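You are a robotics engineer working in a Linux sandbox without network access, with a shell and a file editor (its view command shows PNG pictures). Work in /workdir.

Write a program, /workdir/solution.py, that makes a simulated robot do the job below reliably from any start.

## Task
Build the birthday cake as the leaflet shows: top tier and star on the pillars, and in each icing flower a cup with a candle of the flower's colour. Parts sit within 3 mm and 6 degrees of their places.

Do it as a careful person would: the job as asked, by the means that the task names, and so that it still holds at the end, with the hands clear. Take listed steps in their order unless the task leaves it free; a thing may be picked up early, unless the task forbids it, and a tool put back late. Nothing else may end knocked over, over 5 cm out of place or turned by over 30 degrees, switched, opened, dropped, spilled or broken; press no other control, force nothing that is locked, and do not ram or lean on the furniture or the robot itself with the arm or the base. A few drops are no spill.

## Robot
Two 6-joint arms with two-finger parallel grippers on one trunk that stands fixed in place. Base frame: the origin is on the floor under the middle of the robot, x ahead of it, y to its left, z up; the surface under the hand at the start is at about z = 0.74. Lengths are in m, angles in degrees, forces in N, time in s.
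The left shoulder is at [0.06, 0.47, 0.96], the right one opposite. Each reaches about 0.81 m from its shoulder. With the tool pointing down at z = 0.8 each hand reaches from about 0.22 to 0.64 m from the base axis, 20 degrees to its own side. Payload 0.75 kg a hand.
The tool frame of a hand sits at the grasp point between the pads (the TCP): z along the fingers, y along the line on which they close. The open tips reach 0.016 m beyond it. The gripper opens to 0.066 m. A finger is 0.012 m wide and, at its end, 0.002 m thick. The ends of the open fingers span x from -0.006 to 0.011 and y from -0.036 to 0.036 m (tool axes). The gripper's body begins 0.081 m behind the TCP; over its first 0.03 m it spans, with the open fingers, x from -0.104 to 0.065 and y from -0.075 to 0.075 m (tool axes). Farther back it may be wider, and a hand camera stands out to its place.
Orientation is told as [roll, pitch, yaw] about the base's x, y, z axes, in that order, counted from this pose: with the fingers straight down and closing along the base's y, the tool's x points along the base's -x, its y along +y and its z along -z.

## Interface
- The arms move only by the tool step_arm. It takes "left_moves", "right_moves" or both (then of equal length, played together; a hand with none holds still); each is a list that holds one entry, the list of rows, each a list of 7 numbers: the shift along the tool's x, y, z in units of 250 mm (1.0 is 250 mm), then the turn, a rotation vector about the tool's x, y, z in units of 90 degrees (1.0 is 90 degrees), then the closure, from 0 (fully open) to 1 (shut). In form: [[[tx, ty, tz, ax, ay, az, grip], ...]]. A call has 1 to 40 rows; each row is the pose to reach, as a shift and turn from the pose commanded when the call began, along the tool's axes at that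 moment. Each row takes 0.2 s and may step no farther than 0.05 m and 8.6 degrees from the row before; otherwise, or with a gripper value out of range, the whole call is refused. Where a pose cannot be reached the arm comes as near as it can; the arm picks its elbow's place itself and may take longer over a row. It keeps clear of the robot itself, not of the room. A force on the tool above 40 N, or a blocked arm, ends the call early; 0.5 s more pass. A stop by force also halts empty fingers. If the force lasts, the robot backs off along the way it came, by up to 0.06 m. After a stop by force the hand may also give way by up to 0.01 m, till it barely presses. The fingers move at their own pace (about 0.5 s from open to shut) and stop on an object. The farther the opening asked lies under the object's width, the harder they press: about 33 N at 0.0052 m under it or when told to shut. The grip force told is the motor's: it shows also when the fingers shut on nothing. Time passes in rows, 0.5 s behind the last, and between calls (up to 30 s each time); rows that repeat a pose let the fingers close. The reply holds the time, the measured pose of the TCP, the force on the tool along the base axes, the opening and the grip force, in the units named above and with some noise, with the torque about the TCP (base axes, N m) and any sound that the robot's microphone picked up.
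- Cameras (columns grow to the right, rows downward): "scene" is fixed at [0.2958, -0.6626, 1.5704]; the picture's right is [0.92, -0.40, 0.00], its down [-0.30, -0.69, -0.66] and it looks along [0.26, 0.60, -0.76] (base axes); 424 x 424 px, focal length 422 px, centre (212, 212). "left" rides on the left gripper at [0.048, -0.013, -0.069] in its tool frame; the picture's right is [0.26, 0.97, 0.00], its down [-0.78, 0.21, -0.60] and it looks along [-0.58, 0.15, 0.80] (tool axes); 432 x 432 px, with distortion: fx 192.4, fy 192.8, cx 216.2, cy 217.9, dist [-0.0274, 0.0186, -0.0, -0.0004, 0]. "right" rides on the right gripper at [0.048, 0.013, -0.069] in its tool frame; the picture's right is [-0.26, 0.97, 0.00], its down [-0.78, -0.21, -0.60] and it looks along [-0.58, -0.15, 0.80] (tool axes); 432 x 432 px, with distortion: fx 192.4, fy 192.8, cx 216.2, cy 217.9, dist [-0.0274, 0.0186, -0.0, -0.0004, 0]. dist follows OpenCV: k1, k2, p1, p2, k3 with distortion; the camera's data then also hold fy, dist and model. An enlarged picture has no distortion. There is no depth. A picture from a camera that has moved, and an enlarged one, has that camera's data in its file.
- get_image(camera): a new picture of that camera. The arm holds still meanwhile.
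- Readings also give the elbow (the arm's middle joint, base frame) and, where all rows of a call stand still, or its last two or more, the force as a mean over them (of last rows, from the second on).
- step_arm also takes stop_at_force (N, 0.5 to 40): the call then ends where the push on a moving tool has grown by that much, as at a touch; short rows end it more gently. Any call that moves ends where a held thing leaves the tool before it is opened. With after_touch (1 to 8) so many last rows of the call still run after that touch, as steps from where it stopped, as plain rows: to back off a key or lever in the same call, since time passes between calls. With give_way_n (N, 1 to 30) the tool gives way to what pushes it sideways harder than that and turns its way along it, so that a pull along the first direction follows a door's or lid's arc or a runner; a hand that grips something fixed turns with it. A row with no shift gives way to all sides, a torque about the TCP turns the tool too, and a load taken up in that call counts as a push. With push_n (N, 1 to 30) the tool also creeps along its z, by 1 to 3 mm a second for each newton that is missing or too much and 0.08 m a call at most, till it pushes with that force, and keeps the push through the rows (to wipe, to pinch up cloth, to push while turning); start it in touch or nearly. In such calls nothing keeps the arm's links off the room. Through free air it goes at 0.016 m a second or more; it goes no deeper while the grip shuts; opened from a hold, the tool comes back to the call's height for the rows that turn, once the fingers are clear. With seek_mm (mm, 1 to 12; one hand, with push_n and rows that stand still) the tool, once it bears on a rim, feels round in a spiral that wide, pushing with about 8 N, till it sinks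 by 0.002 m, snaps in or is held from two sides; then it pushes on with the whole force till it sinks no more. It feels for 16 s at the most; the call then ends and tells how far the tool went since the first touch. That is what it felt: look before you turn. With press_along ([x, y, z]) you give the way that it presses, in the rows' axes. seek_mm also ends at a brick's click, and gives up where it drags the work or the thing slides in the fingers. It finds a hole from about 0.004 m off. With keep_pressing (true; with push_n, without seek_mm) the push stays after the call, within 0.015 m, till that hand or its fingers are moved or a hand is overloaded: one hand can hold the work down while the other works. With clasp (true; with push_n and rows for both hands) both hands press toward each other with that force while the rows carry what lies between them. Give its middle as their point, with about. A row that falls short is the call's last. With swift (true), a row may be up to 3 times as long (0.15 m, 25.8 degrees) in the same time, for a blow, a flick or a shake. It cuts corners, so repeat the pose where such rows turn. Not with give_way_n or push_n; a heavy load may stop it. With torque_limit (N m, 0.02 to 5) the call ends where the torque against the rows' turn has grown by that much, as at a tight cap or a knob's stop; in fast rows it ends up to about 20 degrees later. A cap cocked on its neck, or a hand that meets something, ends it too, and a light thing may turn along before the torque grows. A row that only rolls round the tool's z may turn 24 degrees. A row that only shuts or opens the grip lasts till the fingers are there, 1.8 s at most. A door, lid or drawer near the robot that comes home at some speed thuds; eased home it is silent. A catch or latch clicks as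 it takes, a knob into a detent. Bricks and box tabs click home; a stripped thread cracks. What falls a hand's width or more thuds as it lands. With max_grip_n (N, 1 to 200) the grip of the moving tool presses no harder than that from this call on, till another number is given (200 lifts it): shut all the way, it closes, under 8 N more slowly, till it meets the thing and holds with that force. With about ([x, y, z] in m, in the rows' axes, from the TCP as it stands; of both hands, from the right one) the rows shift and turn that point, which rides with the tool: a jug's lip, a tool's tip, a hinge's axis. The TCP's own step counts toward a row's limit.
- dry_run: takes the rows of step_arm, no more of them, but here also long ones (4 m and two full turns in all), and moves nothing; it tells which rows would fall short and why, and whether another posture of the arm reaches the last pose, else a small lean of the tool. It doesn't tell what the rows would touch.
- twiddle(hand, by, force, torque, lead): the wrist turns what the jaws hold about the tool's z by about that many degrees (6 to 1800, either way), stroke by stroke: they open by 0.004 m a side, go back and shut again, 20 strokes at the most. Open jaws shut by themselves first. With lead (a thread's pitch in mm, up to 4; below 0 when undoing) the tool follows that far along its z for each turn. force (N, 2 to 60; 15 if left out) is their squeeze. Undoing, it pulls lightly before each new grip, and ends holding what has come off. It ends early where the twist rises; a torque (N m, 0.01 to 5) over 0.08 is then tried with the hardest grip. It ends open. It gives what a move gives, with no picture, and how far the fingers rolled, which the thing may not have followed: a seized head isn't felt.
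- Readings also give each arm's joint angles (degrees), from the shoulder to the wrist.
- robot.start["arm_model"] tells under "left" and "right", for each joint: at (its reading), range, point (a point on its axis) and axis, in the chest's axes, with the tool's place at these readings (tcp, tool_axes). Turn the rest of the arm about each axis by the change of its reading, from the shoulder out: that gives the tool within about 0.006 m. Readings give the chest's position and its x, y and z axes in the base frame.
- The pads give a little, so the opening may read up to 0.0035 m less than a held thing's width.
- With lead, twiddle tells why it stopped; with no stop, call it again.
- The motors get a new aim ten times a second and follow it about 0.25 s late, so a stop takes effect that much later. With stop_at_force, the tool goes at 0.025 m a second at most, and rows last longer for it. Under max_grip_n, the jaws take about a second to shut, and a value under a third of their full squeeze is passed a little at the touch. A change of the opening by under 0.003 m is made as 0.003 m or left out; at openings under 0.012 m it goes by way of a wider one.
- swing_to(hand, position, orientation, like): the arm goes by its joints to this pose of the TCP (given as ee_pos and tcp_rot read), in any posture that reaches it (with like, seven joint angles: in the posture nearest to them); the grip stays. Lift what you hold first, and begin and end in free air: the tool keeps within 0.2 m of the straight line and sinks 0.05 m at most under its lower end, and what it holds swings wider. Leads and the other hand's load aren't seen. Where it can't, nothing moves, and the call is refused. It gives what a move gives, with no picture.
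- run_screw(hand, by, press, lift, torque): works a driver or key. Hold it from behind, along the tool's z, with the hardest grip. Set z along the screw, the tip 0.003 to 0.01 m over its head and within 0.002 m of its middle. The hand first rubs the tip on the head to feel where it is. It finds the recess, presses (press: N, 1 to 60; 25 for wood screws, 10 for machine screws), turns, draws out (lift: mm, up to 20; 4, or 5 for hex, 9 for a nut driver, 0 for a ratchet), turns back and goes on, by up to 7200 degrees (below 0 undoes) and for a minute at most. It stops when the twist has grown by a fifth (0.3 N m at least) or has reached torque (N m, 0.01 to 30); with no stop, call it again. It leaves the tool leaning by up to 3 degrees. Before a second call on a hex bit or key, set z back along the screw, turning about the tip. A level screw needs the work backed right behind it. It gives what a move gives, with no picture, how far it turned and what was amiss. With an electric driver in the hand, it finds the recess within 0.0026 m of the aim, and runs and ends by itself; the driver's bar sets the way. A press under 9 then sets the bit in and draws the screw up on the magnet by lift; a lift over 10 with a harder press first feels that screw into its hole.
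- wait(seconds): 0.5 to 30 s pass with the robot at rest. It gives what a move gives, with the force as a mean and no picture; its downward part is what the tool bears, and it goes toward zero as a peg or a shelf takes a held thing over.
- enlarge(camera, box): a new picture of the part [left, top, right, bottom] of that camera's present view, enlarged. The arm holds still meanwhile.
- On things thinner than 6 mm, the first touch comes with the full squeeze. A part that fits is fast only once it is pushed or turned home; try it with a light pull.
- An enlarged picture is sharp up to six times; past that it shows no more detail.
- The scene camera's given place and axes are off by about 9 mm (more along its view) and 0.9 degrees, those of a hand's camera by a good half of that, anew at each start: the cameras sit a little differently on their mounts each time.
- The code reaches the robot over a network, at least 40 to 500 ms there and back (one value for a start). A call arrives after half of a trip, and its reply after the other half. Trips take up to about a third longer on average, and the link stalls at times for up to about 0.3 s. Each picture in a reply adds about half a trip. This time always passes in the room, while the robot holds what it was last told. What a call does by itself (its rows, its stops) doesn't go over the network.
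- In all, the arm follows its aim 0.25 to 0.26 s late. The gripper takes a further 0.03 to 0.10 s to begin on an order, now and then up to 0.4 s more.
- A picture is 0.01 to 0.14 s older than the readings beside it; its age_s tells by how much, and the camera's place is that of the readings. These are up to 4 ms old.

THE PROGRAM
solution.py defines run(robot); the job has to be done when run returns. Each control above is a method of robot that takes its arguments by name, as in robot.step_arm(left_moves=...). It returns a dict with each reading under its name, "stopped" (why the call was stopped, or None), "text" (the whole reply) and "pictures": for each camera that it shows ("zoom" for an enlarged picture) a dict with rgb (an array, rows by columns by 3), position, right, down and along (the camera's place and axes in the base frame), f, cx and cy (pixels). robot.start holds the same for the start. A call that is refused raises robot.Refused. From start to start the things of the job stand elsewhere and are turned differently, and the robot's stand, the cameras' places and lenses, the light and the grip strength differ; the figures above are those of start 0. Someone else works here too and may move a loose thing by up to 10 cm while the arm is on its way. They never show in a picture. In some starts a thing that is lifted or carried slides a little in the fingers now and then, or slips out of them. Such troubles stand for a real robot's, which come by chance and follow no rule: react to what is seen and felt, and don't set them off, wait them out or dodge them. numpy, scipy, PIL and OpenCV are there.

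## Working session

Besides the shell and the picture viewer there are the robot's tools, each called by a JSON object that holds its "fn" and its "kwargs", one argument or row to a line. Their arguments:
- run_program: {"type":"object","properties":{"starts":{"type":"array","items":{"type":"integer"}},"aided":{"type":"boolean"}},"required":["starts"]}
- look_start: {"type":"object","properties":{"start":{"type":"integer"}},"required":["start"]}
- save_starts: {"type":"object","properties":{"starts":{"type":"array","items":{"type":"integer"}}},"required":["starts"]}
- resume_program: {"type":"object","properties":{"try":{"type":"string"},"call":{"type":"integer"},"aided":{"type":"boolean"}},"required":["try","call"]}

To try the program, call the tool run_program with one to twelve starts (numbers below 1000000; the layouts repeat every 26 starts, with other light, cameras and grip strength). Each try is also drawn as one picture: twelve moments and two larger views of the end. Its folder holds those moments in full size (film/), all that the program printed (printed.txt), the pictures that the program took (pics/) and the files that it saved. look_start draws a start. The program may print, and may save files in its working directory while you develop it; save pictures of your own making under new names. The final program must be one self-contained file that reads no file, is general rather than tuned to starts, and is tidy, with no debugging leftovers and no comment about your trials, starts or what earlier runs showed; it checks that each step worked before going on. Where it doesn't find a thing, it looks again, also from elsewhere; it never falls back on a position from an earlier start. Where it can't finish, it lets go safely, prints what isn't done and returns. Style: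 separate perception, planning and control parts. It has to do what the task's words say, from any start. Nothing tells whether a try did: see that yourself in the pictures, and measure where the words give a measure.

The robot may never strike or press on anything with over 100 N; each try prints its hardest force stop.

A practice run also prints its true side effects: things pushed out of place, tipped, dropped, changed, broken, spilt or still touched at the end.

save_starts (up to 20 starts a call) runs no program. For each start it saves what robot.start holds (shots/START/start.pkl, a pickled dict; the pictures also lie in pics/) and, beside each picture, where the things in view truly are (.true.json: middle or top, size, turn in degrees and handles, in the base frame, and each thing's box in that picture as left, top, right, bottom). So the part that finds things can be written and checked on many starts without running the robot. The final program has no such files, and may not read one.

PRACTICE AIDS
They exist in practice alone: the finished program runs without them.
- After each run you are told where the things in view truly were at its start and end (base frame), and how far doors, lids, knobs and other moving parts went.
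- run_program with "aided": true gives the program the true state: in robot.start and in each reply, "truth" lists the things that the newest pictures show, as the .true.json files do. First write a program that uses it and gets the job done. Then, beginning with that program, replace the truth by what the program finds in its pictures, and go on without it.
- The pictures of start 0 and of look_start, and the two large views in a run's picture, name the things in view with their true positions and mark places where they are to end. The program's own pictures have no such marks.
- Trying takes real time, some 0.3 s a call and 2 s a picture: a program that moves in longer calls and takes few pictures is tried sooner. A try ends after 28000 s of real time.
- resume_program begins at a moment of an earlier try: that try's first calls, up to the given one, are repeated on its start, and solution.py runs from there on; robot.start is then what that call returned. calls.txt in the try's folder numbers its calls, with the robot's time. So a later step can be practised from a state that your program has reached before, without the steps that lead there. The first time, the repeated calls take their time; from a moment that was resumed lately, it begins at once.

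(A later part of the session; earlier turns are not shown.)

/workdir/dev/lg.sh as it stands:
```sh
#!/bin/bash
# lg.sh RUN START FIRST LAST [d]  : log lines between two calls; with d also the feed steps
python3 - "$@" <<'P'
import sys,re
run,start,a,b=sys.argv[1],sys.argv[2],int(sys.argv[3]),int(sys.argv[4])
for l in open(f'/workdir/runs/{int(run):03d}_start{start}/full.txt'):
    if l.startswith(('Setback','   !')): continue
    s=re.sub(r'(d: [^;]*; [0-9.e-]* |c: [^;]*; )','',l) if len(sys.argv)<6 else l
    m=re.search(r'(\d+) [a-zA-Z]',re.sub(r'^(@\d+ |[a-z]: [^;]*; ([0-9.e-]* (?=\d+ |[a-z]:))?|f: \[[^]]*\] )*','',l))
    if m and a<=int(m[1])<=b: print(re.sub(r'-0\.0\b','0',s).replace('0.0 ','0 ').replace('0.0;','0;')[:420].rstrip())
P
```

View /workdir/runs/070_start191/film.png

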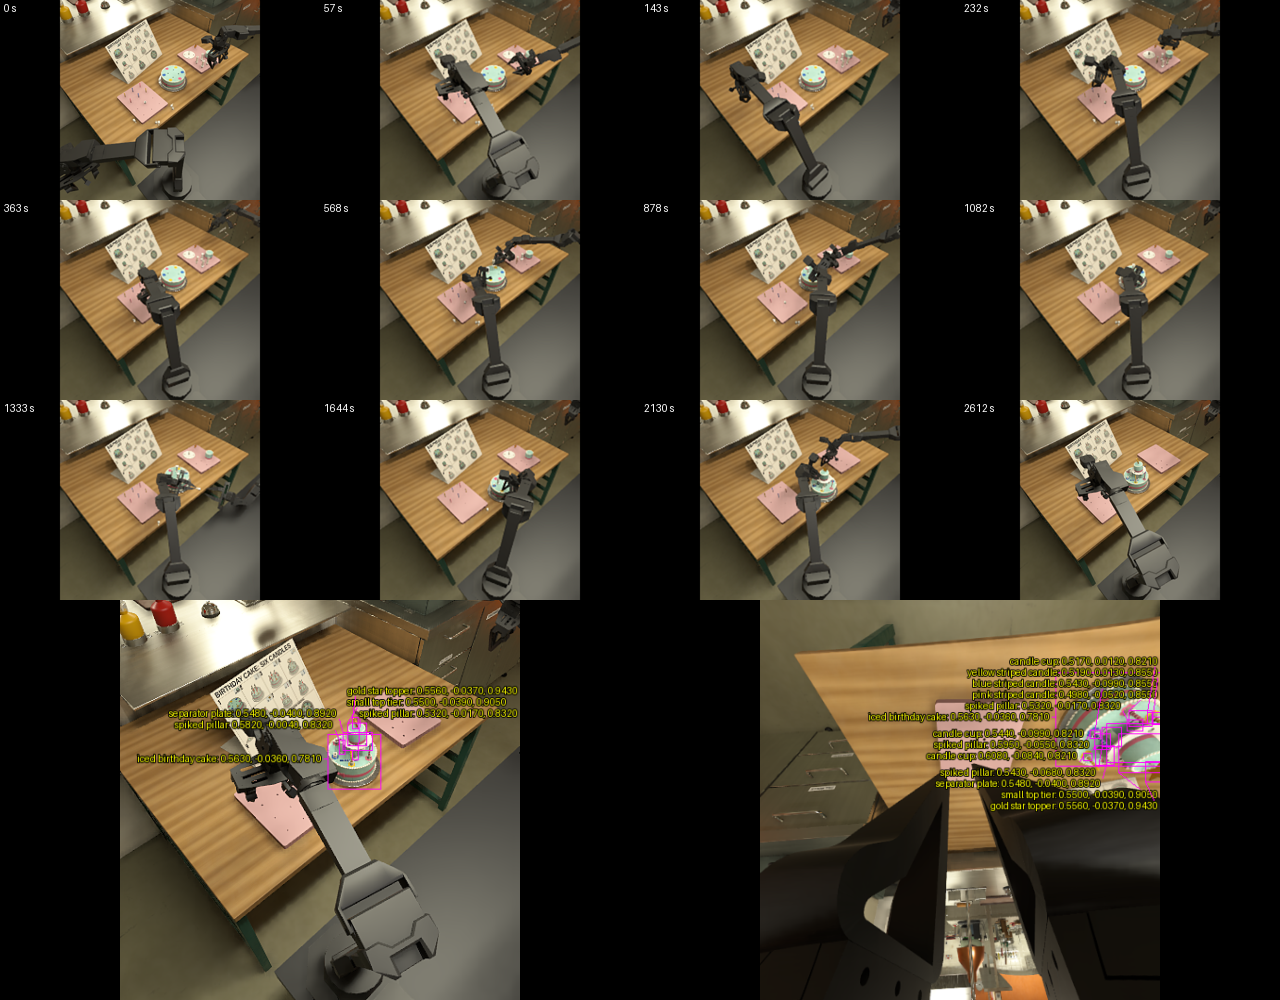

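```bash
cd /workdir; dev/lg.sh 70 191 1130 1750 | cut -c1-230 | grep -v "^@" | head -150
```

```text
u: -1.9 0.9 1.2; 0.04729 u: -0.3 -0.2 4.1; 0.41 u: -0.5 0.3 6.4; 1.38 u: -0.4 0.6 9.8; 1.27 u: -0.4 0.3 14.7; 0.05791 1130 laid -1.0 0.3 -1.4 / -0.1 -0.3 -0.3;
1136 confirm [0.90/113] -2.3 0.3 -1.1 / 0.2 -0.1 -1.7;
1141 confirm [0.95/153] -1.2 1.2 0.5 / 1.4 -0.3 -0.2;
1148 gripped cup 0 0 0 / 0 0.3 -0.1; 0.0141
u: -0.5 -1.0 3.4; 0 u: -0.8 0.4 6.0; 0.27 u: -0.5 0.8 9.9; 0.87 u: -0.2 0.1 13.6; 0.05184 u: -0.3 -0.8 19.1; 0.13 1160 measure [0.82/265] 0 -0.2 0 / -0.7 0.4 0; [0.77/98] 0.6 -0.7 0.5 / 0 0 0.1;
1160 slid -0.4 1.4 1.0 / -1.5 0 -0.1; doubt 0.09659
1164 measure [0.78/277] 0 0 0 / 0.1 0 0; [0.52/109] -0.9 -0.2 0.1 / 0 0 0.1;
1164 slid 0.3 0.3 -0.1 / -0.3 0.6 0.1; doubt 0.09974
1164 aligned 3.4 1.1 -0.5 / -0.3 0.2 -0.1;
1181 in -1.80 0.4 1.2 -1.8 / -2.2 -2.4 -0.8;
1188 measure [0.76/262] 0.6 0.7 -0.8 / 0.3 -0.7 0.5; [0.72/89] 0.6 0.2 0 / 0 0 0.1;
1188 sits -0.1 0.4 -0.8; 0.87 0
1194 confirm [0.85/253] 0.1 0.1 0.4 / 0.1 0.1 0.1;
1199 gripped plate -2.2 -1.7 -3.7 / -0.2 -0.6 0.5; 0.0104
u: -1.5 0 1.5; 0.33 u: -0.8 -1.0 1.9; 3.58 u: -0.4 -0.6 2.6; 7.36 u: 1.4 1.3 10.3; 3.00 u: -2.1 0.2 13.6; 4.37 1212 measure [0.90/482] 0 0 0.1 / 0 0 0; [0.90/65] -0.5 0.9 -0.8 / 0 0 -0.2;
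1212 slid -0.2 -0.3 -0.8 / 0.1 0.2 -0.2; doubt 0.03783
1216 measure [0.88/488] 0 0 0 / 0 0 0; [0.83/59] -0.1 0.2 -0.2 / 0 0 -0.1;
1216 slid -0.1 0.2 -0.6 / 0 0.1 0.2; doubt 0.03784
1216 aligned -1.2 0.7 -2.5 / 0 0 0.2;
1222 in -0.72 0.4 1.3 -0.7 / 0.1 0 0.7;
1229 measure [0.85/600] 0.4 0.7 0.1 / 0 0 0.7; [0.83/49] 0.1 -0.3 0 / 0 0 0;
1229 sits 0.3 1.0 0.1; 0.10 0.69
1234 confirm [0.86/101] 0.1 0 -0.7 / -0.3 -0.1 1.1;
1242 gripped tier -1.4 0.2 -1.9 / 0.2 0.9 0.2; 0.0555
u: -0.7 -0.3 1.5; 0.28 u: -1.0 0.2 3.9; 0.67 u: -1.2 0.1 6.8; 0.75 u: -0.2 -0.4 10.8; 0.58 u: -0.5 -0.1 14.6; 0.61 1256 measure [0.74/221] -0.1 0 0.1 / 0 -0.1 -0.2; [0.41/18] -0.3 -0.5 0 / 0 0 0.1; [0.87/234] -0.1 -0.1 0.2 / 0.1 0
1256 slid 0.1 -1.4 -0.1 / -0.8 0 0.1; doubt 0.13
1260 measure [0.75/216] -0.1 0 0 / 0 0 -0.3; [0.41/25] -0.2 0.1 0.1 / 0 0 -0.1; [0.83/232] 0.2 -0.1 -0.1 / 0 0 0.1;
1260 slid 0.5 -0.1 0.2 / -0.1 -0.3 -0.7; doubt 0.13
1260 aligned -0.8 0.6 -2.7 / -0.3 -0.1 -0.4;
1272 in -0.52 0.7 0 -0.5 / 0.2 -1.2 -0.2;
1279 measure [0.82/166] -0.2 0.2 0.8 / -0.1 -0.2 -0.7; [0.44/22] 0.4 -0.1 0 / 0 0 -0.1; [0.84/140] 0 -0.8 -0.3 / 0.4 0.1 0;
1279 sits -0.2 1.0 0.8; 0.37 0
1286 confirm [0.84/224] -0.4 0.2 0.6 / 0.2 -0.1 0.4;
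1293 gripped star -0.2 -0.3 -0.5 / 0 0.3 0; 0.0367
u: -1.5 -0.4 0.8; 3.21 u: -1.1 -0.4 1.8; 5.76 u: 0.1 0.1 4.4; 6.79 u: -1.0 -0.8 10.9; 1.43 u: 0.4 0.1 18.4; 0.99 1305 measure [0.85/468] -0.4 -0.4 -0.5 / 2.5 4.9 -0.6; [0.00/0] 0 0 0 / 0 0 0; [0.66/236] 0.5 0.1 0 / 0.1 0.4 0;
1305 slid -6.5 0.5 -0.9 / -0.6 11.3 -0.7; doubt 0.07433
1310 measure [0.88/472] 0 -0.4 0.3 / -0.1 0 0; [0.00/0] 0 0 0 / 0 0 0; [0.81/251] -0.1 0.1 -1.2 / 0.3 0 0;
1310 slid -0.2 -0.1 -0.1 / 0.1 0.1 0.2; doubt 0.07728
1314 measure [0.88/461] 0 -0.2 0.2 / -0.1 0 0; [0.00/0] 0 0 0 / 0 0 0; [0.81/286] 0 0 0 / -0.1 0 0;
1314 slid 0.3 -0.5 -1.3 / -0.2 0.1 -0.1; doubt 0.0792
1314 aligned 0.5 0.4 -6.3 / -0.1 0.2 -0.1;
1320 in -1.43 0.3 0.7 -1.4 / -0.3 0.2 0.1;
1327 measure [0.85/438] -0.1 0.5 -0.3 / -0.3 0 -0.1; [0.43/7] 0.4 0.5 0 / 0 0 0.2; [0.84/343] 0.4 0.4 0 / 0 0 0;
1327 sits -0.5 0 -0.3; 0.39 -0.26
1331 confirm [0.95/128] 1.7 0.1 -0.5 / 0.2 -0.1 0;
1339 gripped candle 0.8 0.1 -0.6 / 0.1 -0.1 0; 0.0047
u: -0.5 0.4 0.9; 0.41 u: -0.1 0.1 4.7; 0.39 u: -0.9 0.2 7.6; 0.22 u: 0.2 0.3 11.4; 0.34 u: -0.5 0.3 14.6; 0.17 1353 measure [0.94/257] 0 0 0.1 / 0 0 0; [0.94/136] -0.1 -0.4 -0.4 / 0 0 -0.2; [0.89/200] 0.3 -0.8 -0.3 / 0.1 0.2 0;
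1353 slid 0.7 0 -0.5 / -0.1 -0.3 0; doubt 0.065
1357 measure [0.91/281] -0.1 0 0.1 / 0 0 0; [0.93/167] -0.1 0 0 / 0 0 0; [0.90/286] -0.1 0 0 / 0 0 0;
1357 slid -0.3 -0.2 0 / 0 -0.1 0; doubt 0.06198
1357 aligned 0.1 -0.6 -1.0 / -0.2 -0.1 0;
1369 in 2.93 0.4 -1.1 2.9 / -0.2 -0.2 -0.4;
1376 measure [0.90/283] -0.1 -0.4 -0.2 / 0.1 0.2 0; [0.93/137] 0.1 0 -0.2 / 0 0 0; [0.88/157] -0.1 -0.2 -0.1 / 0.1 0.1 0;
1376 sits -0.1 -0.2 -0.1; 0.11 0
1382 confirm [0.91/128] 0.3 0.1 0.9 / 0 0 0;
1390 gripped candle -0.2 0.1 -2.8 / -0.1 0.1 -0.4; 0.0046
u: -0.4 0.2 0; 2.73 u: -0.1 -0.1 2.4; 4.39 u: -0.8 0.1 6.5; 1.59 u: -0.2 -0.2 9.5; 5.26 u: 0.1 0.2 13.5; 5.26 1403 measure [0.92/252] 0 -0.5 0.6 / -0.3 -0.1 0; [0.88/63] 0 -0.6 0.9 / 0 0 0.2; [0.90/224] -0.2 -0.4 1.2 / -0.2 0.3 0;
1403 slid -0.4 0.7 1.0 / -0.5 -0.1 -0.1; doubt 0.09325
1407 measure [0.88/249] 0 -0.3 -0.1 / -0.2 0.1 0; [0.90/66] 0 0.2 0.2 / 0 0 0.2; [0.87/195] 0 0.2 0 / -0.2 0.2 0;
1407 slid 0.5 0 1.1 / 0 0 0.1; doubt 0.11
1407 aligned -1.0 -0.4 -6.1 / 0.3 0.3 -0.2;
1420 in -0.80 0.4 -0.5 -0.8 / -1.1 -2.1 -0.4;
1427 measure [0.93/261] 0.1 -0.7 -0.3 / 0 0.1 0; [0.86/60] 0 0 0.2 / 0 0 0; [0.89/190] -0.1 -0.4 0.3 / 0 0.1 0;
1427 sits 0.1 -0.2 -0.5; 0.11 0
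1432 confirm [0.90/127] -0.8 0 -1.6 / 0 0.1 0;
1441 gripped candle -0.3 0.3 -2.3 / -0.5 -0.3 -0.8; 0.0047
u: -0.9 0.6 -0.2; 0.89 u: -1.0 0.7 0.1; 3.63 u: -0.5 -0.4 1.5; 5.71 u: -0.3 0.3 5.1; 4.44 u: 0 0.1 9.2; 4.25 1457 measure [0.90/250] -0.2 -0.5 0.9 / -0.2 0.1 0; [0.93/139] 0.5 0 -0.3 / 0 0 0.1; [0.88/283] 0.9 -0.4 -0.4 / 0.1 -0.2 
1457 slid -0.2 1.1 0.5 / -0.2 0.4 0; doubt 0.07409
1461 measure [0.90/270] -0.3 -0.6 0.8 / -0.1 -0.1 0; [0.94/156] -0.2 -0.2 0.1 / 0 0 -0.1; [0.89/292] -0.3 -0.2 0.2 / 0 0 0;
1461 slid -0.4 -0.3 -0.1 / 0 -0.2 0.1; doubt 0.07
1461 aligned 1.1 -1.4 -0.3 / 0 -0.3 0.2;
1473 in 0.11 0.3 -1.0 0.1 / -0.2 -1.1 -0.2;
1480 measure [0.86/301] 0.4 -0.6 -0.5 / 0 0.2 0; [0.91/127] 0.2 -0.1 0 / 0 0 0.2; [0.89/223] 0.2 -0.3 -0.1 / 0.2 -0.2 0;
1480 sits 0.2 -0.2 -0.6; 0.07989 0
1486 confirm [0.72/28] 0 0.6 -0.3 / 0.4 -0.5 0;
1494 gripped candle -0.4 0 -1.7 / 0.1 0 -0.4; 0.0046
u: -0.4 0.4 -0.1; 2.11 u: 0.1 0.4 1.3; 4.23 u: -0.5 0.6 5.0; 1.97 u: 0 -0.3 10.7; 4.28 u: 0 0.5 16.0; 1.33 1509 measure [0.81/176] 0 0 0.1 / 0 0 0; [0.92/145] -0.4 0.6 -0.6 / 0 0 -0.3; [0.92/172] -0.5 0.9 -0.5 / 0.1 0.1 0;
1509 slid 0.3 -0.8 -0.9 / -0.5 0 0; doubt 0.19
1513 measure [0.80/176] -0.2 0.3 0.3 / 0.6 0.1 0; [0.90/136] 0 0 -0.2 / 0 0 0.1; [0.92/178] 0 0.1 -0.2 / 0.1 0 0;
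1513 slid 0.3 0.3 0.8 / 0.8 -0.1 0; doubt 0.20
1513 aligned 0.2 1.4 -2.8 / 0.9 0 -0.3;
1545 in 0.19 0.9 -0.8 0.2 / -2.2 -1.1 -1.2;
1552 measure [0.77/196] 0.6 -0.3 -0.6 / -0.1 0.1 0; [0.93/143] 0 0.2 -0.1 / 0 0 0; [0.93/199] 0.1 0 -0.1 / 0.2 0 0;
1552 sits 0.4 -0.3 -0.5; 0.19 0
1559 confirm [0.95/125] -1.1 0.6 -2.5 / 0.2 -0.1 0;
1566 gripped candle 0 0.5 0.2 / -0.2 0 -0.6; 0.0046
u: -0.3 0.1 0.2; 2.19 u: -0.6 0.4 3.0; 0 u: 0.8 -1.1 8.5; 4.00 u: 0.4 -0.7 13.8; 2.71 u: -0.2 0 18.0; 2.21 1579 measure [0.89/248] -0.6 -0.6 0.8 / -0.2 0.1 0; [0.91/112] 0.3 -1.0 0.7 / 0 0 -0.1; [0.92/275] 1.2 -1.0 0.9 / 0 0 0;
1579 slid 0.5 1.6 1.1 / 0.3 0 0; doubt 0.09269
1583 measure [0.87/270] -0.5 -0.5 0.9 / -0.1 0 0; [0.92/130] -0.2 0.4 0.2 / 0 0 0; [0.94/291] -0.1 0.4 0 / -0.1 -0.1 0;
1583 slid -0.2 -0.1 0.4 / 0 -0.1 0; doubt 0.08238
1583 aligned -0.3 -1.5 -1.2 / -0.1 0 0.3;
1595 in 0.31 0.5 -1.1 0.3 / -2.1 -2.1 -0.2;
1602 measure [0.92/299] 0.4 -0.6 -0.5 / -0.1 0.1 0; [0.85/109] 0.1 -0.1 0 / 0 0 0; [0.89/218] 0 -0.4 0.1 / 0.1 -0.1 0;
1602 sits 0.4 -0.2 -0.6; 0.09963 0
1608 confirm [0.85/101] -0.4 -0.1 -0.4 / 0.2 -0.1 0;
1615 gripped candle 2.0 -0.9 -0.2 / 0.4 1.3 0.4; 0.0047
1625 SETBACK a candle sticks in its hole
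1629 confirm [0.55/11] 0.1 -0.9 -0.2 / -0.5 0.2 0;
1635 gripped candle -1.0 1.0 -0.7 / 0.3 0.5 -0.6; 0.0047
u: 1.9 0 4.8; 3.28 u: 1.5 0.6 7.0; 2.43 u: 1.0 -0.4 13.0; 1.72 u: 0.5 -0.7 18.6; 2.77 u: 0.2 -0.5 24.0; 2.17 1650 offered [0.87/150] 0.6 3.1 0.4 / 2.5 0 -0.1; -0.5 -0.9 -0.4;
1650 meet -0.9 3.1 -4.7 / 2.4 0.7 0.1; 0.81
1658 gripped candle -0.6 0.2 -2.6 / 0.7 -0.8 -0.1; 0.0046
1668 measure [0.90/219] -0.1 0 0 / 0 0.1 0; [0.91/52] -0.3 0.6 -0.6 / 0 0 -0.1; [0.81/133] -0.2 0.8 -0.3 / -0.1 0.1 0;
1668 slid -0.2 -0.8 -2.2 / -1.5 0.1 0; doubt 0.13
1672 measure [0.87/235] -0.1 0 -0.1 / 0 0.1 0; [0.94/78] 0 0.1 -0.1 / 0 0 0.2; [0.86/151] 0.4 0.2 -0.3 / -0.1 0.1 0;
1672 slid 0 0.2 0.4 / 0 0 0; doubt 0.13
1672 aligned -0.1 0.5 0 / 0.3 0 -0.1;
1679 in -0.47 -0.9 -0.3 -0.5 / 0.6 0 -0.1;
1686 measure [0.87/205] -0.4 -0.3 -0.4 / 0.1 0.1 0; [0.86/51] 0.4 0 -0.2 / 0 0 0; [0.88/174] -0.2 -0.2 -0.2 / 0 0 0;
1686 sits -0.3 0 -0.3; 0.09987 0
1703 inspected plate [0.91/741] tier [0.90/735] star [0.75/633] pink candle [0.88/328] pink candle [0.92/305] blue candle [0.83/281] blue candle [0.83/255] yellow candle [0.82/261] yellow candle [0.91/246]
1703 sits -1.0 -0.3 0; 0.09593 0.40
1703 sits -1.4 0.1 0.1; 0.02408 0
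1703 sits -2.0 -0.7 0.1; 0.38 -0.17
1703 sits 0 0 0; 0.16 0
1703 sits 0.1 0 -0.6; 0.45 0
1703 sits 0.5 -0.6 -0.3; 0.22 0
1703 sits -0.2 -0.5 -0.2; 0.14 0
1703 sits -0.2 -0.1 0.4; 0.38 0
1703 sits 0.1 -0.4 0.1; 0.07776 0
1734 SETBACK the arm was stopped: stopped in row 2 (left hand): the force on the tool passed its limit at 40 N (the readings are from after the stop); the commanded pose is now the measured one
   ! 1737 step_arm stopped in row 2 (left hand): the force on the tool passed its limit at 40 N (the readings are from after the stop); the commanded pose is now the measured one ["left joints allow a turn about the tool's z of: [
1737 SETBACK the arm was stopped: stopped in row 2 (left hand): the force on the tool passed its limit at 40 N (the readings are from after the stop); the commanded pose is now the measured one
   ! 1741 step_arm stopped in row 5 (left hand): the force on the tool passed its limit at 40 N (the readings are from after the stop); the commanded pose is now the measured one ["left joints allow a turn about the tool's z of: [
1741 SETBACK the arm was stopped: stopped in row 5 (left hand): the force on the tool passed its limit at 40 N (the readings are from after the stop); the commanded pose is now the measured one
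1746 cake [0.81/109] -0.4 -3.9 0 / 0 0 7.3;
```

```bash
cd /workdir; cat src/i_scout.py
```

```text
# ======================================================================================
# The job: getting about, and looking for things
# ======================================================================================

class CakeMoved(Trouble):
    """The cake is not where it was."""


class Pilot:
    """Leads the arms through the free room."""

    def __init__(self, rig, world):
        self.rig, self.world = rig, world
        self.site = None    # the tool pose of the latest fine work
        self.zones = []     # room that the hands keep out of for the time being

    def obstacles(self, arm):
        return self.world.around() + self.world.backdrop + self.zones + arm_things(self.rig.other(arm))

    def go(self, arm, goal):
        """Goes to a posture; the other arm makes way if it has to, unless it is showing a part."""
        other = self.rig.other(arm)
        if np.abs(goal - arm.q).max() < 1 * DEG:
            return
        if other.load and goal is not arm.home:
            return self.travel(arm, goal)
        with contextlib.suppress(NoWay):
            if room(arm, goal, arm_things(other)) > 0.01:
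                return self.travel(arm, goal)
        self.travel(other, other.home)
        self.travel(arm, goal)

    def travel(self, arm, goal):
        if travel_time(goal, arm.q) > 0.05:
            self.get_clear(arm)
        self.rig.travel(arm, route(arm, goal, self.obstacles(arm)))

    def get_clear(self, arm):
        """Draws a hand slowly out of a tight spot."""
        obstacles = self.obstacles(arm)
        for q in way_out(arm, arm.q, obstacles)[1:] if room(arm, arm.q, obstacles) < 3 * MM else ():
            LOG('   clear', room(arm, arm.q, obstacles) / MM)
            self.rig.travel(arm, [q], 0.012)
            if room(arm, arm.q, obstacles) > 6 * MM:
                break

    def go_home(self, arm):
        self.go(arm, arm.home)

    def has_room_to_open(self, arm, opening):
        return opening < arm.opening + 2 * MM or room(arm, arm.q, self.obstacles(arm), opening) > 4 * MM

    def open(self, arm, opening):
        """Opens an empty hand; at home, if there is no room for that here."""
        if not self.has_room_to_open(arm, opening):
            self.go_home(arm)
        self.rig.open(arm, opening)

    @contextlib.contextmanager
    def keeping_off(self, shape, pose=np.eye(4)):
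        """Keeps the hands out of some room in which there may be things unseen."""
        self.zones.append(Thing("zone", shape, pose))
        try:
            for arm in self.rig.arms:
                if room(arm, arm.q, self.zones) < 0:
                    self.go_home(arm)
            yield
        finally:
            self.zones.pop()

    def hover(self, arm, tool, height):
        """Goes to a height over a tool pose, ready for fine work."""
        self.site = tool
        arm.guess_command()
        self.go(arm, arm.postures(shift(height * Z) @ tool))
        self.rig.resume(arm)

    def go_to_look(self, arm, postures):
        """Goes to one of the first few postures that can be reached."""
        for q in itertools.islice(postures, 0, 16, 4):
            with contextlib.suppress(NoWay):
                self.go(arm, q)
                if arm.closure == 1 and not arm.load and self.has_room_to_open(arm, FULL_OPENING):
                    self.rig.open(arm, FULL_OPENING)
                return
        raise NoWay(f"the {arm.hand} camera cannot be brought to look there")

    def face(self, arm, target, distances):
        """Brings the camera to look steeply down at a point."""
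        q, eyes = viewpoints(arm, target, distances)
        cost = travel_time(q, arm.q) + 2 * np.maximum(0, 0.8 - unit(eyes - target)[:, 2])
        self.go_to_look(arm, (q[index] for index in first_with_room(arm, q, cost, self.obstacles(arm))))

    def watch(self, arm, points, steepness, other_eyes=(), distances=(0.15, 0.19, 0.24), reserved=()):
        """Brings the camera to where points show well, and not as they do from other eyes.

        The arm stays out of the reserved room, which is given as things.
        """
        obstacles = [*self.obstacles(arm), *reserved]
        scenery = self.world.things() + arm_things(self.rig.other(arm))[:3]
        self.go_to_look(arm, good_viewpoints(arm, points, distances, steepness, obstacles, scenery, other_eyes))

    def nearest_arm(self, point):
        """The arm on the side of a point; the other one is sent out of its way."""
        arm = min(self.rig.arms, key=lambda arm: length(arm.kinematics.shoulder - point))
        self.make_way(arm, point)
        return arm

    def make_way(self, arm, point):
        if length(self.rig.other(arm).tool[:3, 3] - point) < 0.35:
            self.go_home(self.rig.other(arm))


FIXTURE_COUNTS = {"board": 2, "leaflet": 1}
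SURVEY_DISTANCES = [(0.26, 0.33), (0.21, 0.26), (0.3, 0.38), (0.18, 0.22), (0.24, 0.3), (0.2, 0.34)]


class Scout:
    """Finds the things on the table, and finds them again."""

    def __init__(self, pilot):
        self.pilot, self.rig, self.world = pilot, pilot.rig, pilot.world

    def calibrate(self):
        """Finds the cake, and learns the errors of both arms by looking at it from all sides."""
        pilot, cake, (left, right) = self.pilot, self.world.cake, self.rig.arms
        calibration = Calibration(self.rig.arms)
        for arm in self.rig.arms:
            self.rig.open(arm, FULL_OPENING)
            pilot.go_home(arm)
        for arm, wanted in ((right, 9), (left, 9), (right, 1)):
            got = 0
            for _ in range(3):
                self.search_cake(arm, calibration)
                for q in varied_viewpoints(arm, cake.pose[:3, 3], pilot.obstacles(arm), wanted - got):
                    pilot.go(arm, q)
                    view = self.rig.picture(arm, cake.pose[:3, 3], 0.11)
                    got += self.take_sighting(arm, calibration, view, cake.pose[:3, 3], 0.06)
                if got >= 0.8 * wanted:
                    break
            else:
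                raise Trouble(f"the {arm.hand} arm could not be calibrated")
            LOG('calibrated', arm.hand, got, len(calibration.cakes), np.log(arm.balance) * 100)
            pilot.go_home(arm)
        self.world.cake_home = cake.pose[:3, 3].copy()

    def search_cake(self, arm, calibration):
        world = self.world
        spots = [] if world.cake.pose is None else [world.cake.pose[:2, 3]]
        for x, y in spots + [(0.42, -0.1), (0.54, -0.08), (0.45, 0.08), (0.45, -0.28), (0.32, 0.0), (0.62, 0.1)]:
            target = np.array([x, y, CAKE_TOP])
            self.pilot.face(arm, target, (0.3, 0.36))
            if self.take_sighting(arm, calibration, self.rig.picture(arm), target, 0.25):
                world.backdrop = [Thing("backdrop", BACKDROP, shift(X * world.cake.pose[0, 3]))]
                return
        raise Trouble("the cake was not found")

    def take_sighting(self, arm, calibration, view, around, spread):
        cake = self.world.cake
        match, rough = cake_by_colour([view], around, spread)
        guess = sight_cake(view, facing_like(rough, cake.pose)) if match > 0.35 else None
        if guess:
            earlier = sum(sighting[0] is arm for sighting in calibration.sightings)
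            allowed = max(0.012, 0.05 - 0.01 * earlier)
            moved = cake.pose is None or length(guess.thing.pose[:3, 3] - cake.pose[:3, 3]) > allowed
            calibration.add(arm, view, guess, moved)
            cake.pose = calibration.solve()
        return guess is not None

    def overview(self, middle, spread, distances, count):
        """Views from above of a square of the table."""
        at_cake = length((middle - self.world.cake.pose[:3, 3])[:2]) < 0.12
        middle, views = np.r_[middle[:2], CAKE_TOP if at_cake else BOARD_TOP], []
        arm = self.pilot.nearest_arm(middle)
        self.pilot.open(arm, FULL_OPENING)
        for q in covering_viewpoints(arm, middle, spread, distances, self.pilot.obstacles(arm), count):
            with contextlib.suppress(NoWay):
                self.pilot.go(arm, q)
                views.append(self.rig.picture(arm))
        LOG('overview', *views)
        return views

    def survey(self, distances, fallen):
        """Looks over the table on both sides of the cake, and examines what may be a missing part."""
        world, views = self.world, []
        for side in (1, -1):
            views += self.overview(world.cake.pose[:3, 3] + 0.32 * side * Y, 0.24, distances, 5)
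        if len(views) < 4:
            raise NoWay("the cameras cannot be brought over the table")
        for seen in find_fixtures(views, world.cake):
            if not world.known_as(seen) and len(world.named(seen.name)) < FIXTURE_COUNTS[seen.name]:
                world.fixtures.append(seen)
        world.table_edge = world.table_edge or find_table_edge(views, world.named("board", "cake"))
        LOG('fixtures', *[f.name for f in world.fixtures[1:]], world.table_edge)
        if world.named("leaflet"):
            world.backdrop = []
        for step in sorted(world.steps, key=lambda step: -step[0].kind.shape.radius):
            if world.missing(step[0]) > 0:
                self.gather(step[0], views, (world.table_edge - 0.02, -0.75), (0.9, 0.75), fallen)

    def follow_board(self, point):
        """Finds a board again that may have been dragged, if there is one at a point."""
        for board in self.world.named("board"):
            if clearance([board], point, 0.08) < 0.06:
                views = self.overview(board.centre, 0.17, (0.26, 0.33), 4)
                for seen in find_fixtures(views, self.world.cake, 0.5):
                    LOG('board', seen.name, difference(facing_like(seen.pose, board.pose), board.pose))
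                    moved = clearance([board], apply(seen.pose, seen.shape.corners)).max() > 4 * MM
                    if moved and self.world.known_as(seen) is board:
                        self.world.move_board(board, seen.pose)

    def gather(self, place, views, low, high, fallen=False):
        """Examines what looks like a missing part for a place, till none is missing."""
        misses = 0
        for point in candidates(views, self.world, place.name, place.colour, low, high, fallen):
            if self.world.missing(place) <= 0 or misses == 4:
                break
            if clearance(self.world.loose, point) > 2 * MM:
                part = self.examine(place.name, point)
                LOG('examined', place, point / MM, part and part.colour, part is not None)
                if part:
                    self.world.loose.append(part)
                misses += part is None

    def examine(self, name, point, spread=0.012):
        """The part that close views from several sides show at a point, or None."""
        kind, world, views = KINDS[name], self.world, []
        arm = self.pilot.nearest_arm(point)
        for steepness in (0.8, 0.7, 0.55, 0.7):
            try:
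                self.pilot.watch(arm, point[None] + 5 * MM * Z, steepness, [view.eye for view in views[-2:]])
            except NoWay:
                return None
            views.append(self.rig.picture(arm, point, kind.shape.radius + spread))
            if len(views) > 1:
                guess = fit_part(name, resting_poses(world, kind, point), views[-3:], world.things(), spread)
                part = guess.thing
                LOG('  fit', guess)
                if guess.score > 0.68 and guess.seen > 70 and length((part.middle - point)[:2]) < 1.5 * spread:
                    LOG('examine', *views, extra=[part])
                    part.colour = colour_of(part, views) if name == "candle" else None
                    return part if world.has_room_for(part) else None
                if guess.score < 0.4 and guess.seen > 70:
                    break
                point = part.middle
        LOG('examine', *views, extra=[part])
        return None

    def locate_cake(self, arm):
        """Finds the cake after it has been moved by an unknown way: from well above it, then from near."""
        with self.pilot.keeping_off(NEAR_CAKE, self.world.cake.pose):
            if not any(self.look_for_cake(arm, (0.3, 0.36), spread) for spread in (0.06, 0.14, 0.2, 0.1)):
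                raise Trouble("the cake was not found")
        self.look_for_cake(arm, (0.2, 0.25), 0.01)

    def look_for_cake(self, arm, distances, spread):
        """Looks from a new side at where the cake should be, and sets its pose; returns whether it showed."""
        expected = self.world.cake.pose
        self.pilot.watch(arm, apply(expected, FLOWERS), 0.85, [arm.eye] * (spread > 0.06), distances)
        view = self.rig.picture(arm, expected[:3, 3], 0.09 + spread)
        guess = fit_cake(self.world, view, spread)
        LOG('cake', guess, difference(guess.thing.pose, expected), view)
        if found := guess.score > 0.68 and guess.seen > 60:
            self.world.move_cake(guess.thing.pose)
        return found

    def confirm(self, arm, part):
        """Checks that a loose part is still about where it was seen; corrects its pose, and returns the change."""
        view = self.rig.picture(arm, part.centre, part.shape.radius + 8 * MM)
        guess = fit_again(part, [view], self.world.around([part]))
        LOG('confirm', guess, difference(guess.thing.pose, part.pose), view)
        if guess.seen > 20 and guess.score < 0.55:
            raise Lost(part, "is no longer where it was")
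        before, part.pose = part.pose, guess.thing.pose
        if not part.kind.symmetry:
            part.pose = part.pose @ turn(Z, -yaw_of(inverse(before) @ part.pose))
        return difference(part.pose @ shift(part.kind.middle), before @ shift(part.kind.middle))

    def both_views(self, part, place):
        """What the two cameras show of a part and the place for it."""
        middle = (part.centre + self.world.seat(place)[:3, 3]) / 2
        return [self.rig.picture(arm, middle, max(0.055, part.shape.radius + 0.015)) for arm in self.rig.arms]

    def measure(self, guess, place, views):
        """Refines a guess of a part together with what bears it in its place."""
        cake = self.world.cake
        bases = [Guess(cake, (1, 1, 0.3), (0.05, 0.05, 0.5), pivot=cake.pose[:3, 3])]
        if place.support:
            bases.append(Guess(place.support.part, (1, 1, 0.5), 0.5))
        before, fitted = cake.pose, {each.thing for each in [guess] + bases}
        refine([guess] + bases, views, self.world.things() + [arm.load for arm in self.rig.arms if arm.load])
        for part in set(self.world.seated()) - fitted:
            part.pose = cake.pose @ inverse(before) @ part.pose
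        LOG('measure', *[x for g in [guess] + bases for x in (g, g.departure())], *views[-2:])
        if sum(base.seen for base in bases) > 40 and all(base.score < 0.35 for base in bases):
            raise CakeMoved("the cake is no longer where it was")

    def post_watcher(self, arm, place, other_eyes=()):
        """Brings the other camera to see a held part over its place, across the plane in which it can swing."""
        part, seat = arm.load, self.world.seat(place)
        shown = apply(seat, part.kind.watched)
        in_plane = shown.mean(0) + np.cross(arm.tool[:3, 1], Z)
        lowered = letting_go(arm, shift((seat - part.pose)[2, 3] * Z) @ arm.tool)
        self.pilot.watch(self.rig.other(arm), shown, 0.5, [arm.eye, in_plane, *other_eyes],
                         (0.17, 0.21, 0.26, 0.32), lowered)

    def measure_held(self, arm, place, thorough=False):
        """Measures a held part and its place; if thorough, from a further side where two views leave doubt."""
        part, views = arm.load, []
        for _ in range(1 + thorough):
            if views:
                self.post_watcher(arm, place, [self.rig.other(arm).eye])
            views += self.both_views(part, place)
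            part.pose = fit_held(part, arm.tool, views, self.world.things()).thing.pose
            guess = Guess(part, (2, 0.7, 2), (1.5, 4, 1.5), arm.tool[:3, :3], apply(arm.tool, PADS))
            self.measure(guess, place, views)
            LOG('slid', difference(part.pose, arm.tool @ arm.hold), 'doubt', float(guess.doubt(part.kind.tip) / MM))
            if guess.score > 0.5 and guess.doubt(part.kind.tip) < 0.33 * MM:
                break
        if guess.score < 0.4:
            raise Trouble(f"the {part.name} does not show well in the fingers")
        arm.hold = inverse(arm.tool) @ part.pose

    def measure_offered(self, giver, taker):
        """Measures a part in one hand; returns the shift to where the other arm has it."""
        part = giver.load
        views = [self.rig.picture(arm, part.centre, part.shape.radius + 0.015) for arm in (giver, taker)]
        guess, mismatch = fit_offered(part, giver.tool, *views)
        LOG('offered', guess, difference(guess.thing.pose, part.pose), mismatch / MM, *views, extra=[guess.thing])
        if guess.score < 0.6:
            raise Trouble(f"the {part.name} does not show well in the fingers")
        part.pose, giver.hold = guess.thing.pose, inverse(giver.tool) @ guess.thing.pose
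        return mismatch

    def check_seat(self, place):
        """Sees that a place's part sits as it should; if not, it counts as loose or lost."""
        part, expected = place.part, place.part.pose
        for look in range(3):
            part.pose = expected
            if look:
                self.surround(part.middle)
            guess = Guess(part, 2, 3)
            self.measure(guess, place, self.both_views(part, place))
            if guess.score > 0.45 and self.world.is_seat(place, part.pose):
                return
        self.reject(place, guess)

    def reject(self, place, guess):
        """Counts a place's part as loose, or as lost if the last fit does not show it."""
        part = place.part
        self.world.vacate(place)
        if guess.score < 0.6:
            raise Lost(part, "is not seen in its place")
        part.pose = guess.thing.pose
        self.world.loose.append(part)
        raise Trouble(f"the {place} does not sit right")

    def surround(self, point):
        """Brings both cameras to look at a point from new sides."""
        eyes = [arm.eye for arm in self.rig.arms]
        for arm in self.rig.arms:
            with contextlib.suppress(NoWay):
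                self.pilot.watch(arm, point[None], 0.6, eyes[-2:])
            eyes.append(arm.eye)

    def look_over(self, places, middle, radius):
        """Views places from four sides; returns those whose parts seem amiss, each with its fit."""
        views = []
        for _ in range(2):
            self.surround(middle)
            views += [self.rig.picture(arm, middle, radius) for arm in self.rig.arms]
        fits = list(zip(places, fit_seated(self.world, places, views)))
        LOG('inspected', *views, *[x for fit in fits for x in fit])
        return [(place, fit) for place, fit in fits if fit.seen > 40
                and (fit.score < 0.6 or not self.world.is_seat(place, fit.thing.pose, 4 * MM))]

    def inspect(self):
        """Looks over the upper parts of the finished cake, and more closely at those that seem amiss."""
        upper = [place for place in self.world.places if place.part and place.name not in ("pillar", "cup")]
        for suspect, _ in self.look_over(upper, self.world.cake.pose[:3, 3] + 0.05 * Z, 0.1):
            for place, fit in self.look_over([suspect], suspect.part.middle, 0.06):
                if fit.score > 0.7:
                    self.reject(place, fit)
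                self.check_seat(place)

    def search(self, part):
        """Looks for a part that was lost: where it was last, round about, and all over the table."""
        world, point = self.world, part.middle
        place = next(place for place in world.places if place.takes(part))
        self.follow_board(point)
        if point[2] < BOARD_TOP + 0.04 and (found := self.examine(part.name, point)):
            world.loose.append(found)
        for spread, distances in ((0.13, (0.18, 0.22)), (0.25, (0.24, 0.3))):
            if world.missing(place) > 0:
                views = self.overview(point, spread, distances, 4)
                self.gather(place, views, point[:2] - 1.3 * spread, point[:2] + 1.3 * spread, True)
```

```bash
cd /workdir; dev/lg.sh 70 191 1703 1750 d | cut -c1-900 | tail -12; sed -n 1703,1748p runs/070_start191/calls.txt | cut -c1-200; cat dev/t56.py | head -40
```

```text
1703 sits 0.1 0 -0.6; 0.45 0
1703 sits 0.5 -0.6 -0.3; 0.22 0
1703 sits -0.2 -0.5 -0.2; 0.14 0
1703 sits -0.2 -0.1 0.4; 0.38 0
1703 sits 0.1 -0.4 0.1; 0.07776 0
@1703 1703 PUSH left 88.6 -15.6 0;
1734 SETBACK the arm was stopped: stopped in row 2 (left hand): the force on the tool passed its limit at 40 N (the readings are from after the stop); the commanded pose is now the measured one
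c: -0.8; c: -1.1;    ! 1737 step_arm stopped in row 2 (left hand): the force on the tool passed its limit at 40 N (the readings are from after the stop); the commanded pose is now the measured one ["left joints allow a turn about the tool's z of: [120.0, -220.0]", 'stops so far: 2, the hardest at 40 N', 'stopped in row 2 (left hand): the force on the tool passed its limit at 40 N (the readings are from after the stop
1737 SETBACK the arm was stopped: stopped in row 2 (left hand): the force on the tool passed its limit at 40 N (the readings are from after the stop); the commanded pose is now the measured one
c: 2.5; c: 3.9;    ! 1741 step_arm stopped in row 5 (left hand): the force on the tool passed its limit at 40 N (the readings are from after the stop); the commanded pose is now the measured one ["left joints allow a turn about the tool's z of: [130.0, -220.0]", 'stops so far: 3, the hardest at 40 N', 'stopped in row 5 (left hand): the force on the tool passed its limit at 40 N (the readings are from after the stop);
1741 SETBACK the arm was stopped: stopped in row 5 (left hand): the force on the tool passed its limit at 40 N (the readings are from after the stop); the commanded pose is now the measured one
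1746 cake [0.81/109] -0.4 -3.9 0 / 0 0 7.3;
1703 2534.3 s enlarge
1704 2557.0 s step_arm
1705 2558.3 s step_arm
1706 2560.6 s swing_to
1707 2561.5 s step_arm
1708 2564.5 s step_arm
1709 2567.2 s step_arm
1710 2568.3 s step_arm
1711 2569.2 s step_arm
1712 2570.4 s step_arm
1713 2571.6 s step_arm
1714 2572.5 s step_arm
1715 2573.5 s step_arm
1716 2574.7 s step_arm
1717 2575.6 s step_arm
1718 2576.6 s step_arm
1719 2577.5 s step_arm
1720 2578.6 s step_arm
1721 2579.6 s step_arm
1722 2580.6 s step_arm
1723 2581.6 s step_arm
1724 2582.5 s step_arm
1725 2583.5 s step_arm
1726 2584.4 s step_arm
1727 2585.4 s step_arm
1728 2586.4 s step_arm
1729 2587.3 s step_arm
1730 2588.3 s step_arm
1731 2589.3 s step_arm
1732 2590.7 s step_arm
1733 2592.0 s step_arm
1734 2593.3 s step_arm
1735 2594.4 s swing_to
1736 2595.6 s step_arm
1737 2597.1 s step_arm
1738 2598.2 s swing_to
1739 2599.4 s step_arm
1740 2600.6 s step_arm
1741 2602.5 s step_arm
1742 2603.6 s swing_to
1743 2605.0 s step_arm
1744 2606.0 s step_arm
1745 2607.5 s step_arm
1746 2607.8 s enlarge
1747 2611.8 s step_arm
from lib import *
# t56.py run start first last hand name
run,start,a,b,h,name=sys.argv[1:7]
r=rec(rdir(int(run),start))
for i in range(int(a),int(b)+1):
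    l=r['log'][i-1]; p=l.get('reply',{})
    if 'left_ee_pos' in p:
        C=[(np.round(t['centre'],4).tolist(),t['tilt'],t['yaw']) for t in p.get('truth',[]) or [] if name in t['name']]
        C=sorted(C,key=lambda c:length(np.subtract(c[0],p[h+'_ee_pos'])))[:1]
        M=l['args'].get(h+'_moves',[[[0]*7]])[0]
        print(i,l['name'][:4],len(M),p[h+'_ee_pos'],p[h+'_tcp_rot'],np.delete(p[h+'_joint angles'],2).tolist(),p[h+'_opening'],p[h+'_force'],*C,(p['stopped'] or '')[:60])
    else: print(i,l['name'],l['args'].get('camera'))
```

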